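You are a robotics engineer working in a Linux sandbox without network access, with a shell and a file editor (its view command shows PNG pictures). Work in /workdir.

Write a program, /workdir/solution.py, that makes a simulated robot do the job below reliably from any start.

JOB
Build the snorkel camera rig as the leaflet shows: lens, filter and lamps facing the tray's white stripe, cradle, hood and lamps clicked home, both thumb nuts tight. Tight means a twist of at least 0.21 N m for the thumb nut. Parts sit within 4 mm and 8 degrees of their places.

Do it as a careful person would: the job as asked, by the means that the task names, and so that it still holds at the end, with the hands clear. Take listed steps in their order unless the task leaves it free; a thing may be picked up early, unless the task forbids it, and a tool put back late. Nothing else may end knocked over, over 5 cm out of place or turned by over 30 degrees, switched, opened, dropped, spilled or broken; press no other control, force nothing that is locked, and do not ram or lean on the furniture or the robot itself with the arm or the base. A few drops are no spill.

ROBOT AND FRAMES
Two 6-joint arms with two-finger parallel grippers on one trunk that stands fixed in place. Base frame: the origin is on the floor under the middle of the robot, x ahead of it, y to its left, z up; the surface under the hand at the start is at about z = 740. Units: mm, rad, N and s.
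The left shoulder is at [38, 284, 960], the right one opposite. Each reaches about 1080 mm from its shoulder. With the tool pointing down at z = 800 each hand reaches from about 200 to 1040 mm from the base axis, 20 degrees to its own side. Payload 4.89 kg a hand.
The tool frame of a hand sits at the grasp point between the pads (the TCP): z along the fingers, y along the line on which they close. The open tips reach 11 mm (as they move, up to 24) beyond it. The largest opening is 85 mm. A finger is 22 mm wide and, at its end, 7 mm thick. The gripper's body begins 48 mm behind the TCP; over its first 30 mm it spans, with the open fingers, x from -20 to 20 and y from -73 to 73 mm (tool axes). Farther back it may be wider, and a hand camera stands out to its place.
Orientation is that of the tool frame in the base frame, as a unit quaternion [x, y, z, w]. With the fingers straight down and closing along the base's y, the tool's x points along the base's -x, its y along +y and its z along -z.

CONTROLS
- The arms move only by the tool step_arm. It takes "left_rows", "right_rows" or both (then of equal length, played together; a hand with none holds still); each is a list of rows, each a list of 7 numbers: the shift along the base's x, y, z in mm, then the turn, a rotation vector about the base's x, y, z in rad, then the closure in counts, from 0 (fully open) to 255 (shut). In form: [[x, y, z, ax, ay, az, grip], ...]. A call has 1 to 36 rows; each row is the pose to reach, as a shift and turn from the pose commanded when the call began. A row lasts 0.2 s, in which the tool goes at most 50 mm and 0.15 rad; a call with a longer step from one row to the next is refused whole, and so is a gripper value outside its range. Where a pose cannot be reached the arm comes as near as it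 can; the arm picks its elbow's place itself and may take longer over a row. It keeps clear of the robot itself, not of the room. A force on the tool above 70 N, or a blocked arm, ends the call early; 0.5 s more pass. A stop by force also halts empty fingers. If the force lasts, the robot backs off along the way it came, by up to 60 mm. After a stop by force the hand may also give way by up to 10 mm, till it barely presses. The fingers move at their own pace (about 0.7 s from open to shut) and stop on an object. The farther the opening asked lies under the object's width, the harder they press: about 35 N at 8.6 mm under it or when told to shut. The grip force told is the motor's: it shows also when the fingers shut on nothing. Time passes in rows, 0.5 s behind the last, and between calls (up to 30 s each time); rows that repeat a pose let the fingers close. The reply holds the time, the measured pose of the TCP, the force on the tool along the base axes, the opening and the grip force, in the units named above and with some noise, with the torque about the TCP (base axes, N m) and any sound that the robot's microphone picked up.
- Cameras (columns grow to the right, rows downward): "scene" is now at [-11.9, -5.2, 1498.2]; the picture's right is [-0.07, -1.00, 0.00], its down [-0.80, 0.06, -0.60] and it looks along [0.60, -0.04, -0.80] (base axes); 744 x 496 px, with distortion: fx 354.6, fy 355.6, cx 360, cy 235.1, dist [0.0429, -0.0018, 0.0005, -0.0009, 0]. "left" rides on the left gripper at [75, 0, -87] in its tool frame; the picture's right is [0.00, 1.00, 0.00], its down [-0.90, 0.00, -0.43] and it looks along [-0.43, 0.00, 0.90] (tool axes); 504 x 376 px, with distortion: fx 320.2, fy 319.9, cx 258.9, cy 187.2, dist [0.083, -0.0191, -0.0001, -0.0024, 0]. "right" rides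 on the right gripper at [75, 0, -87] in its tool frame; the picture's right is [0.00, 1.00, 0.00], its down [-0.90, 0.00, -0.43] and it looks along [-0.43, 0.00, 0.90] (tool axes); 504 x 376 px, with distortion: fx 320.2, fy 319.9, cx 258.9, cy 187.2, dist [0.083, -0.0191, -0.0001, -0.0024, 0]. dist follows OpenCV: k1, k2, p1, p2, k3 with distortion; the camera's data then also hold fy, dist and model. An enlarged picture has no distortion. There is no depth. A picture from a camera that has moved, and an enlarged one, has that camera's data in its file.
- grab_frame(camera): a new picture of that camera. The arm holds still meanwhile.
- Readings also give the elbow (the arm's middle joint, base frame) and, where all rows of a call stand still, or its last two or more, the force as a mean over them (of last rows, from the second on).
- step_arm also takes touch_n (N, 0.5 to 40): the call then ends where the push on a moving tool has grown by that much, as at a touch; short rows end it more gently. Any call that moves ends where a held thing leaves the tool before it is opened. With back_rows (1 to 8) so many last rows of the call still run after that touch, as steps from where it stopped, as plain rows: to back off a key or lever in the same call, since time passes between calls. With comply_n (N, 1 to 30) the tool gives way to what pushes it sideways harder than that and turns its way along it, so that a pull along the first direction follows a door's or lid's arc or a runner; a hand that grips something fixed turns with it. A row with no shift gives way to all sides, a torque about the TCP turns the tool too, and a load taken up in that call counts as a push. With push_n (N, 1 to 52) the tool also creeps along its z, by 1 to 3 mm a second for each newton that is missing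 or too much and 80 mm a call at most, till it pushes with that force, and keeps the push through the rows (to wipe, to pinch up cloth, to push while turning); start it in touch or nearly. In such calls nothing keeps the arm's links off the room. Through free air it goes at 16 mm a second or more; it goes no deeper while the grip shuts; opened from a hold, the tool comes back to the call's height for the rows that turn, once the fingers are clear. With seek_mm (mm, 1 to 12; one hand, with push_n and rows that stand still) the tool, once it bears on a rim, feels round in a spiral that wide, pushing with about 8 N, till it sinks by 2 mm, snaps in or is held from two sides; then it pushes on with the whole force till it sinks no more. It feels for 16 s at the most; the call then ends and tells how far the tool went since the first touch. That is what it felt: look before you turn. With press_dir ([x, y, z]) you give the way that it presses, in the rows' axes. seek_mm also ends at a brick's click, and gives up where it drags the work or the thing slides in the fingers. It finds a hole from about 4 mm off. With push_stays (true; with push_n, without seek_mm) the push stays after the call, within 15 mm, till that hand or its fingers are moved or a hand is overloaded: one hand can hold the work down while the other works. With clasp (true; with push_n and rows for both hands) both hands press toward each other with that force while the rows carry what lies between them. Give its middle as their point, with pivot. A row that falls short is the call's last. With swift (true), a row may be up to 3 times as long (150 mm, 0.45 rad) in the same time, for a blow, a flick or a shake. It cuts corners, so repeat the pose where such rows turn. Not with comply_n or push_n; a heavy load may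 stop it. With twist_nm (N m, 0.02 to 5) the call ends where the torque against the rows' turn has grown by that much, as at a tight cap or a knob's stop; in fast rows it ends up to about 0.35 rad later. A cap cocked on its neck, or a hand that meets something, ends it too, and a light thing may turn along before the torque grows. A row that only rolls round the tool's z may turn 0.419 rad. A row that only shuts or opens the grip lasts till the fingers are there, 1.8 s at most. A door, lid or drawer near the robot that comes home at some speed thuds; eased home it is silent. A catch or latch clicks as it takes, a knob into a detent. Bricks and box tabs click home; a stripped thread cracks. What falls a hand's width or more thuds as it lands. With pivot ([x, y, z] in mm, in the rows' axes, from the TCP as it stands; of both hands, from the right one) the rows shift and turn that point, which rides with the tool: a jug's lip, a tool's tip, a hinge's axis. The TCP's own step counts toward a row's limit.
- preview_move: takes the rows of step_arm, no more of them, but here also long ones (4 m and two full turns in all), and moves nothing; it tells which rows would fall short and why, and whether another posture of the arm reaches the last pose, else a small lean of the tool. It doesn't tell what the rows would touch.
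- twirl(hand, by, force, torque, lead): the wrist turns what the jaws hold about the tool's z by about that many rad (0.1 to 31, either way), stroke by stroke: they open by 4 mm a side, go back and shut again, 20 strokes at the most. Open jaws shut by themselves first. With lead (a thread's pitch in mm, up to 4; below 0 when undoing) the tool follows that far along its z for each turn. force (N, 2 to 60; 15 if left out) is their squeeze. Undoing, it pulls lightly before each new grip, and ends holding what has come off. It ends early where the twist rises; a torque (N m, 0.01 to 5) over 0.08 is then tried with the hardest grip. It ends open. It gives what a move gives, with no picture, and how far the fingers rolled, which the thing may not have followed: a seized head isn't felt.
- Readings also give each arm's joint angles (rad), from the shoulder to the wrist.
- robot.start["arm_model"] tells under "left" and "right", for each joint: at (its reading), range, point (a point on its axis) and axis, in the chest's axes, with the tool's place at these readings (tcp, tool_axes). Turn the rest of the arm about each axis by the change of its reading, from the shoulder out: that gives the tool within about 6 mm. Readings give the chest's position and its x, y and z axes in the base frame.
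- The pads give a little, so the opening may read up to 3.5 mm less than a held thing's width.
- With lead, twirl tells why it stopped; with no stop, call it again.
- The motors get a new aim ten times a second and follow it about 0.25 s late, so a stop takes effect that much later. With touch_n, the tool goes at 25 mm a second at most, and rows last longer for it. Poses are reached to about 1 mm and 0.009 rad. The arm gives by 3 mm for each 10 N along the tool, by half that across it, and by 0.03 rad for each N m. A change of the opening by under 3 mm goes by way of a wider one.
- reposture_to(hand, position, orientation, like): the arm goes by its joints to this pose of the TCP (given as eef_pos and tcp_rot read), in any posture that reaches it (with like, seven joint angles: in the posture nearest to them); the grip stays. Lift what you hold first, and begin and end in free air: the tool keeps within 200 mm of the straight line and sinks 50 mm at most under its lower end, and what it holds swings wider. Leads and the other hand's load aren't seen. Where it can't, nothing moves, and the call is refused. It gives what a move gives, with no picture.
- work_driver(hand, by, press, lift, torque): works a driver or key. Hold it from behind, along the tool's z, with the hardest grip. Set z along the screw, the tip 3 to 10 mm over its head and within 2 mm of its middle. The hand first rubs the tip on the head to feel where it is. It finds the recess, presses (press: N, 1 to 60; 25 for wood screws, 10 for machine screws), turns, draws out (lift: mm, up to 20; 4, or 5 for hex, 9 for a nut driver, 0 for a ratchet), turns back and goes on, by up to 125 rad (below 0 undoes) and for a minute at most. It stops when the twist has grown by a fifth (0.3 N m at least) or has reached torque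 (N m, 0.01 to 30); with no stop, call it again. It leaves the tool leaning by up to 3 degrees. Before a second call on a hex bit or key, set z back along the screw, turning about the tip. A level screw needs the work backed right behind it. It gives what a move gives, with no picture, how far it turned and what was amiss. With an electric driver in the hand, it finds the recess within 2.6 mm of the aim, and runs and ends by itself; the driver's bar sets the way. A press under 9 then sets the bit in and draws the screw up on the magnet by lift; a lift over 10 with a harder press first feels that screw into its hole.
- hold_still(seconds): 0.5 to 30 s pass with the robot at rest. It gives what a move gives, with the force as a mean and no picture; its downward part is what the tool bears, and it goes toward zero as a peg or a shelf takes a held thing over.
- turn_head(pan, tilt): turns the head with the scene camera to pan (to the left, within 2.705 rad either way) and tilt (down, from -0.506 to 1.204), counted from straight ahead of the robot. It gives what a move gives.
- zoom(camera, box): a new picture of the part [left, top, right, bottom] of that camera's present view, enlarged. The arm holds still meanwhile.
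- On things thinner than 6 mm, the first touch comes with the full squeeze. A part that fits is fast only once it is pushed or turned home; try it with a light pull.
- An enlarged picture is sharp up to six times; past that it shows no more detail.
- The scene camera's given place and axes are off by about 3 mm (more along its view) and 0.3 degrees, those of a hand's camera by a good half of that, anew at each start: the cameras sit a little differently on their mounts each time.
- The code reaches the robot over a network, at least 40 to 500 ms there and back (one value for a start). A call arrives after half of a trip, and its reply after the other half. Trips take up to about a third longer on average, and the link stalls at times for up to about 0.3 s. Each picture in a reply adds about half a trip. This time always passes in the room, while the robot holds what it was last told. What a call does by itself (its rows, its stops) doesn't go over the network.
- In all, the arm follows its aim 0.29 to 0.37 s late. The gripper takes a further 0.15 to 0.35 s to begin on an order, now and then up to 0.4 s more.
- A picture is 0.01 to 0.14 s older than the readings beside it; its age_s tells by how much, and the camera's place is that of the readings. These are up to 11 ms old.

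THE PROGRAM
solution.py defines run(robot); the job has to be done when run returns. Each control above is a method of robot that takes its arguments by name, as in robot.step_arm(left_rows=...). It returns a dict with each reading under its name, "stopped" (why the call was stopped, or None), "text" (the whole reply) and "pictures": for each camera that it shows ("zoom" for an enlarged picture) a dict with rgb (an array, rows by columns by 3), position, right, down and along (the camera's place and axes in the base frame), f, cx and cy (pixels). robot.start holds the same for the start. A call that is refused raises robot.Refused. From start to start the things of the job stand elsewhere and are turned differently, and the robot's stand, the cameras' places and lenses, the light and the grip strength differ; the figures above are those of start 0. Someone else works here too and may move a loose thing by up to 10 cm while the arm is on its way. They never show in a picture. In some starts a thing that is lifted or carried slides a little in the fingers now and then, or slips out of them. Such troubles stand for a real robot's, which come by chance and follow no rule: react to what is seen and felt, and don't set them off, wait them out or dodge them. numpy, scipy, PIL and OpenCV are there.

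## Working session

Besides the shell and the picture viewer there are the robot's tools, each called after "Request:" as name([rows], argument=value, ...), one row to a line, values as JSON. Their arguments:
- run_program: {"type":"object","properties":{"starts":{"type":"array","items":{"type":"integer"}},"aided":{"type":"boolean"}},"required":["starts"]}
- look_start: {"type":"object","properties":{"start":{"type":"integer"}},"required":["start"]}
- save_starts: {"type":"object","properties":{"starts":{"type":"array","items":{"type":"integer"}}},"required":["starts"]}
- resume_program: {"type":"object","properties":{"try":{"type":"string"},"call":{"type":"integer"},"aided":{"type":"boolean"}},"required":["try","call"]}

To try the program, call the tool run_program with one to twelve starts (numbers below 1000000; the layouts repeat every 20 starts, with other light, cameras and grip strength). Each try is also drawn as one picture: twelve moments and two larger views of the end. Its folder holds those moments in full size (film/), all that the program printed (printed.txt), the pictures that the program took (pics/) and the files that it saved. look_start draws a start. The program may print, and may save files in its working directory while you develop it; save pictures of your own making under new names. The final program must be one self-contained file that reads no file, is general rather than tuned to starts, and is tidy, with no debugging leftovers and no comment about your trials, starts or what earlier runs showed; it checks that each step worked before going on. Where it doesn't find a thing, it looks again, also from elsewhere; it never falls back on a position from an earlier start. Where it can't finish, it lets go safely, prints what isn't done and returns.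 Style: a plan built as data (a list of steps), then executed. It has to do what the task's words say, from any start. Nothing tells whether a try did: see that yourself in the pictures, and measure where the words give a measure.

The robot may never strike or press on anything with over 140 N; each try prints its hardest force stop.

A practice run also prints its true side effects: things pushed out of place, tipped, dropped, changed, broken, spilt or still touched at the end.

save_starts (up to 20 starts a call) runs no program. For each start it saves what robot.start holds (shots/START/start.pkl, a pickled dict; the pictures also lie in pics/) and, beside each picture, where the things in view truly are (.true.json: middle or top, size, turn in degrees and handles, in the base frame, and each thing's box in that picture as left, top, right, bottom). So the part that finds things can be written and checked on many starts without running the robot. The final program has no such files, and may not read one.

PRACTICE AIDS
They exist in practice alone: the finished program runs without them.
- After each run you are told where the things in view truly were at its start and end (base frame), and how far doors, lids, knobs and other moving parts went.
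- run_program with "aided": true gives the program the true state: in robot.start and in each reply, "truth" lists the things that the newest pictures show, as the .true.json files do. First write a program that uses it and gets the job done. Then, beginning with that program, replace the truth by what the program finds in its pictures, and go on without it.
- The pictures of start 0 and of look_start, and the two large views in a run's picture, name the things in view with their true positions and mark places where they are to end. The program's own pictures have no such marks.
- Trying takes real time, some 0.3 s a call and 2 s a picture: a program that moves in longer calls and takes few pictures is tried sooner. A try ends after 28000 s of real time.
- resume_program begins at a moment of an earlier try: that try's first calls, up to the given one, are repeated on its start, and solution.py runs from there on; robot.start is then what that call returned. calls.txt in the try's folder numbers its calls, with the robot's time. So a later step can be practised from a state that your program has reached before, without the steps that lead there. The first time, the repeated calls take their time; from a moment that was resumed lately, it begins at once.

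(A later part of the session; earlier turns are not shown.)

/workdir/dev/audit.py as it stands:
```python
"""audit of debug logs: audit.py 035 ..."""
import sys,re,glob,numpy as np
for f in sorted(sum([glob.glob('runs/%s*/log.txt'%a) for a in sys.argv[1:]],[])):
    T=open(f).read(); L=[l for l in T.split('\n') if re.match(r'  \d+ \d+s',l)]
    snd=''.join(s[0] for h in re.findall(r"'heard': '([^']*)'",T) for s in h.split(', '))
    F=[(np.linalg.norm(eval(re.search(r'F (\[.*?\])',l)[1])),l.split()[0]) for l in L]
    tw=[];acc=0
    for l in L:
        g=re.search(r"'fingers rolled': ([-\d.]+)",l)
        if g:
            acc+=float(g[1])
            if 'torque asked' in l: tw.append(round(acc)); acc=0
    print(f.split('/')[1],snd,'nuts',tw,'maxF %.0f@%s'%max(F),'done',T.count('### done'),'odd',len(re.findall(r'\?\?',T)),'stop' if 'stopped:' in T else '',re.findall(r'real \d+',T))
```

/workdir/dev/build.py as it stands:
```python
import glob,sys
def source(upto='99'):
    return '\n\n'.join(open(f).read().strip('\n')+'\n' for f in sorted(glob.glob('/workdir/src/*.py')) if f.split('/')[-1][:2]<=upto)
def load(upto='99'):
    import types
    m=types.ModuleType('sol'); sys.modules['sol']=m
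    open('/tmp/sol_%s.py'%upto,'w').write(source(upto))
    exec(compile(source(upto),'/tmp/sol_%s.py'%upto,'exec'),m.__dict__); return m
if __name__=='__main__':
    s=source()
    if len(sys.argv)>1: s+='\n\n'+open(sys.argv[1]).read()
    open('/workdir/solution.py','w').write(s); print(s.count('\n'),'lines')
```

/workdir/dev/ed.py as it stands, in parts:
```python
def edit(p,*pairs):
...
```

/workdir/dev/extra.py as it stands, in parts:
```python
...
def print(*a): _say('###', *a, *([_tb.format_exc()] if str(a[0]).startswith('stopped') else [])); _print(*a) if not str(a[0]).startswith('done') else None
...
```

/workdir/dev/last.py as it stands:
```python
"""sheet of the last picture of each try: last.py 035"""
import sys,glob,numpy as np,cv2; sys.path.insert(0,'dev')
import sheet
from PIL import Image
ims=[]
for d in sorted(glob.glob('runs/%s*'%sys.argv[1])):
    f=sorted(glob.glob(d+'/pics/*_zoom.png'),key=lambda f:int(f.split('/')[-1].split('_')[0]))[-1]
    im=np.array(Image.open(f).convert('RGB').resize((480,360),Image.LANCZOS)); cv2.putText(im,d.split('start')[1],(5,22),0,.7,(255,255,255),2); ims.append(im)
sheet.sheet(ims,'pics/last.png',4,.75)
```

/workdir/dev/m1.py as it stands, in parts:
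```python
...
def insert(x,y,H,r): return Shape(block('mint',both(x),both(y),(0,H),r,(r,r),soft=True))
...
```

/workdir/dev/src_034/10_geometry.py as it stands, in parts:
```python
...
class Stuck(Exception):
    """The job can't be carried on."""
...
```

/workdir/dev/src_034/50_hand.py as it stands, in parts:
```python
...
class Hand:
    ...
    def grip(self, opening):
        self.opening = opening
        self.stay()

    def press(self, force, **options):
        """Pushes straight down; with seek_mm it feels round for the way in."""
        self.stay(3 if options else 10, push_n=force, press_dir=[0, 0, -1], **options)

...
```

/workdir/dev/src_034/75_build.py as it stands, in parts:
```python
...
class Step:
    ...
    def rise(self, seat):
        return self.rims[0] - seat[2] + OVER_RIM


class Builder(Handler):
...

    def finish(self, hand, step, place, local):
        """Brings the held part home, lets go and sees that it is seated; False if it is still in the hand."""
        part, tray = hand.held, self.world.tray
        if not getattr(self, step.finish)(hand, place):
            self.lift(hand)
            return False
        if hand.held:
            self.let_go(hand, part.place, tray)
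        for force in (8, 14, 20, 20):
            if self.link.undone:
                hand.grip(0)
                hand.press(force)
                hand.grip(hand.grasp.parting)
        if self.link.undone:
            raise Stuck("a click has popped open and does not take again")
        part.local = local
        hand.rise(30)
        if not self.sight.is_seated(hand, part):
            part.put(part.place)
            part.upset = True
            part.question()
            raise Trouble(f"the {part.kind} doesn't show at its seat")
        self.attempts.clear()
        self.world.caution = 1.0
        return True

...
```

View /workdir/pics/last.png

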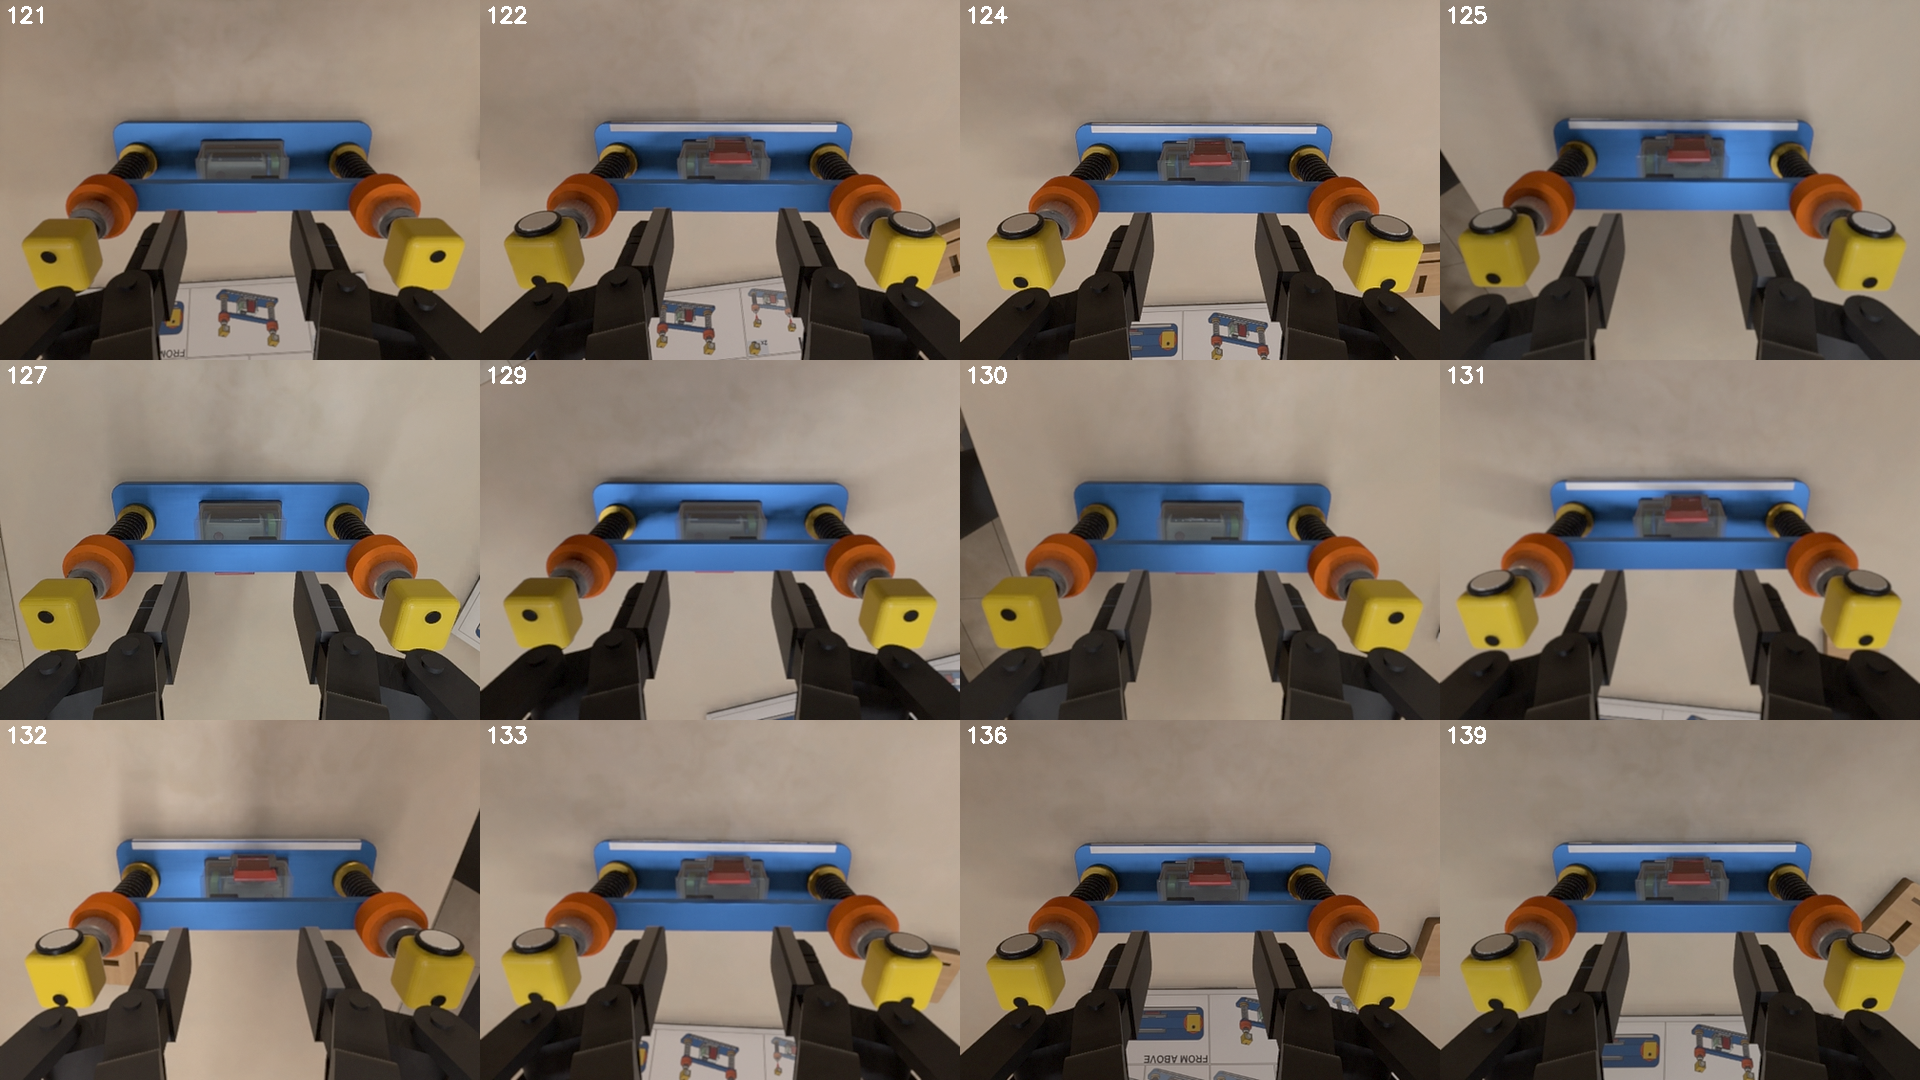

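```bash
cd /workdir; cat > /tmp/e1.py <<'EOF'
import sys; sys.path.insert(0,'dev')
from ed import edit
edit('src/75_build.py',
('''        for force in (8, 14, 20, 20):
            if self.link.undone:
                hand.grip(0)
                hand.press(force)
                hand.grip(hand.grasp.parting)
        if self.link.undone:
            raise Stuck("a click has popped open and does not take again")
        part.local = local
        hand.rise(30)
''','''        part.local = local
        self.restore_clicks(hand)
        hand.rise(30)
'''),
('''doesn't show at its seat")
''','''doesn't show at its seat")
        if self.link.undone:
            raise Stuck("a click has popped open and has not taken again")
'''),
('''    def finish(self, hand, step, place, local):
''','''    def restore_clicks(self, hand):
        """Presses on the part that has just been let go, while a click is undone."""
        for force in (8, 14, 20, 20):
            if self.link.undone:
                print("a click has popped open")
                hand.grip(0)
                hand.press(force)
                hand.grip(hand.grasp.parting)

    def finish(self, hand, step, place, local):
'''))
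EOF
python /tmp/e1.py; sed -n 45,260p src/10_geometry.py; cat src/21_gripper.py src/22_arm.py
```

```text
def grid(*axes):
    return np.stack(np.meshgrid(*axes, indexing="ij"), -1).reshape(-1, len(axes))


def planar(moves):
    """Poses for rows of (x, y, turn about z)."""
    poses = np.tile(np.eye(4), (len(moves), 1, 1))
    poses[:, :2, 3] = moves[:, :2]
    poses[:, 0, 0] = poses[:, 1, 1] = np.cos(moves[:, 2])
    poses[:, 1, 0] = np.sin(moves[:, 2])
    poses[:, 0, 1] = -poses[:, 1, 0]
    return poses


def spatial(shifts, turns):
    """Poses for rows of shifts and as many Rotations."""
    poses = np.tile(np.eye(4), (len(turns), 1, 1))
    poses[:, :3, 3], poses[:, :3, :3] = shifts, turns.as_matrix()
    return poses


def inverse(T):
    return frame(-T[:3, :3].T @ T[:3, 3], *T[:3, :3])


def apply(T, points):
    return np.asarray(points, float) @ T[:3, :3].T + T[:3, 3]


def shifted(T, by):
    return pose(by) @ T


def turn_between(A, B):
    """Rotation vector, in base axes, that takes pose A to pose B."""
    return Rotation.from_matrix(B[:3, :3] @ A[:3, :3].T).as_rotvec()


def heading(T):
    return np.arctan2(T[1, 0], T[0, 0])


def wrap(angle):
    return (angle + np.pi) % (2 * np.pi) - np.pi


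def norm(v, axis=-1):
    return np.linalg.norm(v, axis=axis)


def unit(v):
    return v / (norm(v)[..., None] + 1e-12)


# ----------------------------------------------------------------------------
# Shapes: unions of convex solids, less their hollows
# ----------------------------------------------------------------------------

class Solid:
    """A convex solid with a paint, and sample points along its edges."""

    def __init__(self, corners, paint, hollow=False, spacing=1.5):
        hull = ConvexHull(corners)
        self.corners, self.paint, self.hollow = corners, paint, hollow
        self.facets, self.normals = hull.simplices, hull.equations[:, :3]
        self.planes = np.unique(hull.equations.round(5) + 0.0, axis=0)
        i, k = np.nonzero(hull.neighbors > np.arange(len(hull.simplices))[:, None])
        sides = np.stack([self.normals[i], self.normals[hull.neighbors[i, k]]], 1)
        ends = np.stack([hull.simplices[i, (k + 1) % 3], hull.simplices[i, (k + 2) % 3]], 1)
        bent = (sides[:, 0] * sides[:, 1]).sum(1) < 0.9999
        sides, ends = sides[bent], ends[bent]
        along = corners[ends[:, 1]] - corners[ends[:, 0]]
        count = np.maximum(1, (norm(along) / spacing).round()).astype(int)
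        edge = np.repeat(np.arange(len(ends)), count)
        self.ends = ends[edge]
        self.share = np.concatenate([(np.arange(n) + 0.5) / n for n in count])[:, None]
        self.points = corners[self.ends[:, 0]] + self.share * along[edge]
        self.tangents, self.lengths = unit(along)[edge], (norm(along) / count)[edge]
        self.sides = -sides[edge] if hollow else sides[edge]
        self.crease = (self.sides[:, 0] * self.sides[:, 1]).sum(1) < 0.8

    def moved(self, T):
        return Solid(apply(T, self.corners), self.paint, self.hollow)

    def span(self, starts, eye, grow):
        """Where the lines from the starts (0) to the eye (1) enter and leave the solid."""
        height = starts @ self.planes[:, :3].T + self.planes[:, 3] - grow
        rise = (eye - starts) @ self.planes[:, :3].T + 1e-9
        at = -height / rise
        return np.where(rise < 0, at, 0).max(1).clip(0), np.where(rise > 0, at, 1).min(1).clip(None, 1)

    def scatter(self, count):
        """Evenly spread points on the surface, with their normals and the area that each stands for."""
        a, b, c = self.corners[self.facets].transpose(1, 0, 2)
        areas = np.cumsum(norm(np.cross(b - a, c - a)) / 2)
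        k = np.arange(count) + 0.5
        facet = np.searchsorted(areas, k / count * areas[-1])
        out, across = np.sqrt(k * 0.7548777 % 1)[:, None], (k * 0.5698403 % 1)[:, None]
        points = a[facet] + out * ((b - a)[facet] + across * (c - b)[facet])
        return points, self.normals[facet] * (-1 if self.hollow else 1), np.full(count, areas[-1] / count)

    def distance(self, points):
        return (points @ self.planes[:, :3].T + self.planes[:, 3]).max(-1)


def block(paint, x, y, z, radius=0.0, bevel=(0, 0), soft=False, axis=2, **more):
    """A box over the ranges x, y, z, its edges along the axis rounded, its two ends bevelled or soft."""
    ranges = np.roll([x, y, z], 2 - axis, 0).astype(float)
    middle, half = ranges.mean(1), np.ptp(ranges, axis=1) / 2
    steps = 1 if radius == 0 else 4 if radius < 3.5 else 7 if radius < 12 else 10
    corners = []
    for sign, size in zip((-1, 1), bevel):
        for slope in np.linspace(0, np.pi / 2, 1 if size == 0 else 4 if soft else 2):
            inset, level = size * (1 - np.cos(slope)), sign * (half[2] - size * (1 - np.sin(slope)))
            r = max(radius - inset, 0)
            for quarter, towards in enumerate([(1, 1), (-1, 1), (-1, -1), (1, -1)]):
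                for a in (quarter + np.linspace(0, 1, steps)) * np.pi / 2:
                    rim = (half[:2] - inset - r) * towards + r * np.array([np.cos(a), np.sin(a)])
                    corners.append([*rim, level])
    return Solid(np.roll(middle + corners, axis - 2, 1), paint, **more)


def disc(paint, radius, span, at=(0, 0), axis=2, **more):
    """A cylinder along the axis; `at` is its place in the two other coordinates."""
    ranges = [(c - radius, c + radius) for c in at]
    ranges.insert(axis, span)
    return block(paint, *ranges, radius=radius, axis=axis, **more)


def both(half, middle=0.0):
    return middle - half, middle + half


DIRECTIONS = unit(np.array([d for d in itertools.product(range(-2, 3), repeat=3) if np.abs(d).max() == 2], float))


class Shape:
    def __init__(self, *solids):
        self.solids = solids
        self.filled = [s for s in solids if not s.hollow]
        self.hollows = [s for s in solids if s.hollow]
        self.corners = np.vstack([s.corners for s in self.filled])
        self.low, self.high = self.corners.min(0), self.corners.max(0)
        self.middle, self.half = (self.low + self.high) / 2, (self.high - self.low) / 2
        self.radius = norm(self.corners - self.middle).max()
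        for name in ("points", "tangents", "lengths", "sides", "crease"):
            setattr(self, name, np.concatenate([getattr(s, name) for s in solids]))

    def hides(self, points, eye, slack=0.15):
        """Which points the shape hides from the eye (all in the shape's frame)."""
        hidden = np.zeros(len(points), bool)
        gaps = [s.span(points, eye, slack) for s in self.hollows]
        for solid in self.filled:
            enter, leave = solid.span(points, eye, -slack)
            through = enter < leave
            for gap_enter, gap_leave in gaps:
                through &= ~((gap_enter <= enter) & (leave <= gap_leave))
            hidden |= through
        return hidden

    def outline(self, eye):
        """Indices of the edge samples that show from the eye, as creases or as contours."""
        facing = np.einsum("nkd,nd->nk", self.sides, eye - self.points) > 0
        drawn = np.flatnonzero(np.where(self.crease, facing.any(1), facing[:, 0] != facing[:, 1]))
        return drawn[~self.hides(self.points[drawn], eye)]

    @cached_property
    def skin(self):
        """Points on the surface in mixed order, their paints, and the area that each shows towards DIRECTIONS."""
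        counts = np.array([np.clip(12 * np.sqrt(s.scatter(1)[2][0]), 200, 1500) for s in self.solids])
        counts = (counts * min(1, 6000 / counts.sum())).astype(int)
        points, normals, areas = map(np.concatenate, zip(*[s.scatter(n) for s, n in zip(self.solids, counts)]))
        paints = np.repeat([s.paint for s in self.solids], counts)
        real = self.holds(points - 0.05 * normals) & ~self.holds(points + 0.05 * normals)
        order = np.random.default_rng(0).permutation(np.flatnonzero(real))
        points, paints = points[order], paints[order]
        shown = np.maximum(DIRECTIONS @ normals[order].T, 0) * areas[order]
        for direction, area in zip(DIRECTIONS, shown):
            area[area > 0] *= ~self.hides(points[area > 0], self.middle + 2000 * direction)
        return points, paints, shown.astype(np.float32)

    @cached_property
    def cloud(self):
        """Points some 4 mm apart on the surface."""
        points = np.vstack([self.points, self.skin[0]])
        return points[np.unique((points / 4).round(), axis=0, return_index=True)[1]]

    def bottom(self, T):
        return apply(T, self.corners)[:, 2].min()

    def top(self, T):
        return apply(T, self.corners)[:, 2].max()

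    def turned(self, T, turn):
        """The pose T, turned about the shape's middle and its own axes."""
        return T @ pose(self.middle, turn) @ pose(-self.middle)

    def holds(self, points):
        return (self.distance(points) < 0) & np.all([s.distance(points) > 0 for s in self.hollows], 0)

    def distance(self, points):
        return np.min([s.distance(points) for s in self.filled], 0)


def distance_moved(shape, A, B):
    return norm(apply(A, shape.corners) - apply(B, shape.corners)).max()


# ----------------------------------------------------------------------------
# The robot: a hand in its tool frame, and an arm
# ----------------------------------------------------------------------------

LENS_MOUNT = frame((75, 0, -87.5), Y, unit(np.array([-0.9028, 0, -0.43])), unit(np.array([-0.43, 0, 0.9028])))
LENS_BOX = Solid(apply(LENS_MOUNT, grid(both(19), both(18), (-32, -0.5))), "hand")
BODY = [LENS_BOX, block("hand", (-56, -28), both(19), (-130, -79)), disc("hand", 41, (-205, -100))]


def fingertip(opening):
    """How far the tips reach beyond the TCP at this opening."""
    return np.sqrt(57.15 ** 2 - (opening / 2 - 5.2) ** 2) - 32.6


def pad(opening, side, layers=((0, 1.55), (1.55, 6.67))):
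    """The end of one finger, exactly: rubber on a plate, its tip's corners rounded."""
    tip = fingertip(opening)
    rim = [(s * (6.1 + 4.9 * np.cos(a)), tip - 4.9 + 4.9 * np.sin(a)) for s in (-1, 1) for a in np.linspace(0, np.pi / 2, 5)]
    rim += [(x, tip - 37.6) for x in both(11)]
    return Shape(*[Solid(np.array([(x, side * (opening / 2 + y), z) for x, z in rim for y in layer]), "hand")
                   for layer in layers])


@lru_cache(None)
def jaws(opening):
    inner, tip = opening / 2, fingertip(opening)
    link = [(inner + 2, tip - 38), (inner + 30, tip - 45), (72, 0.37 * (85 - opening) - 98), (8, -95)]
    solids = [block("hand", both(20), both(40), (-100, -48))]
    for s in (-1, 1):
        solids += [*pad(opening, s, [(0, 7.5)]).solids,
                   block("hand", both(9), sorted((s * (inner + 7), s * (inner + 14))), (tip - 42, tip - 7)),
                   Solid(np.array([(x, s * y, z) for x in both(19.5) for y, z in link]), "hand")]
    return Shape(*solids)


@lru_cache(None)
def hand_shape(opening):
    return Shape(*jaws(opening).solids, *BODY)
SIDES = {"left": 1, "right": -1}
BASES = {side: np.array([60.0, 420 * sign, 960]) for side, sign in SIDES.items()}
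UPPER_ARM, FOREARM, WRIST_ROLL = 425.0, 392.0, 3.05


def tool_pose(place, yaw, tilt=0.0):
    """Fingers down, the camera behind them; a tilt under zero takes the camera low and the tips ahead."""
    return pose(place, yaw * Z) @ np.diag([-1.0, 1, -1, 1]) @ pose(turn=tilt * Y)


def wrist_of(T):
    return apply(T, -242 * Z)


class Posture:
    """How an arm stands for a pose of its tool."""

    def __init__(self, side, T):
        sign, along = SIDES[side], T[:3, 2]
        base, wrist = BASES[side], wrist_of(T)
        out = wrist - base
        self.swing = np.arctan2(out[1], out[0]) + sign * np.arcsin(min(134 / norm(out[:2]), 1))
        ahead, across, _ = pose(turn=self.swing * Z)[:3, :3].T
        link = unit(np.cross(along, across))
        knuckle = wrist - 100 * link
        forward, up = (knuckle - base) @ ahead, knuckle[2] - base[2]
        span = np.hypot(forward, up)
        stoop = np.arctan2(forward, up) - np.arccos(min((UPPER_ARM ** 2 + span ** 2 - FOREARM ** 2) / (2 * UPPER_ARM * span), 1))
        upper, inward = UPPER_ARM * (np.sin(stoop) * ahead + np.cos(stoop) * Z), -sign * across
        elbow, outer = base + 7 * inward + upper, knuckle - 127 * inward
        self.roll = np.arctan2(-T[:3, 0] @ np.cross(link, along), -T[:3, 0] @ link)
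        self.spare = min(UPPER_ARM + FOREARM - span - 4, forward - 190, knuckle[0] - 190, sign * knuckle[1] + 330,
                         150 * (WRIST_ROLL - 0.06 - abs(self.roll)))
        self.shoulder = [(base - 170 * Z, base + 30 * Z, 80), (base, base + 138 * inward, 80),
                         (base + 138 * inward, base + 138 * inward + upper, 75)]
        self.limbs = [(elbow, outer, 55), (outer - 20 * inward, knuckle, 50), (knuckle - 25 * link, wrist, 50),
                      (wrist - 25 * along, wrist + 50 * along, 48)]
```

```bash
cd /workdir && export OMP_NUM_THREADS=1 && python dev/fake.py "[3]" q | tail -1; python dev/build.py && cp -r src dev/src_036 && (python -m pyflakes solution.py 2>&1 | head); grep -n "open(\|truth\|pickle" solution.py | head; awk 'length>140' solution.py | wc -l
```

```text
3  | sim 942 s, 303 calls, cpu 13 s
2158 lines
python3.13: No module named pyflakes
2
```

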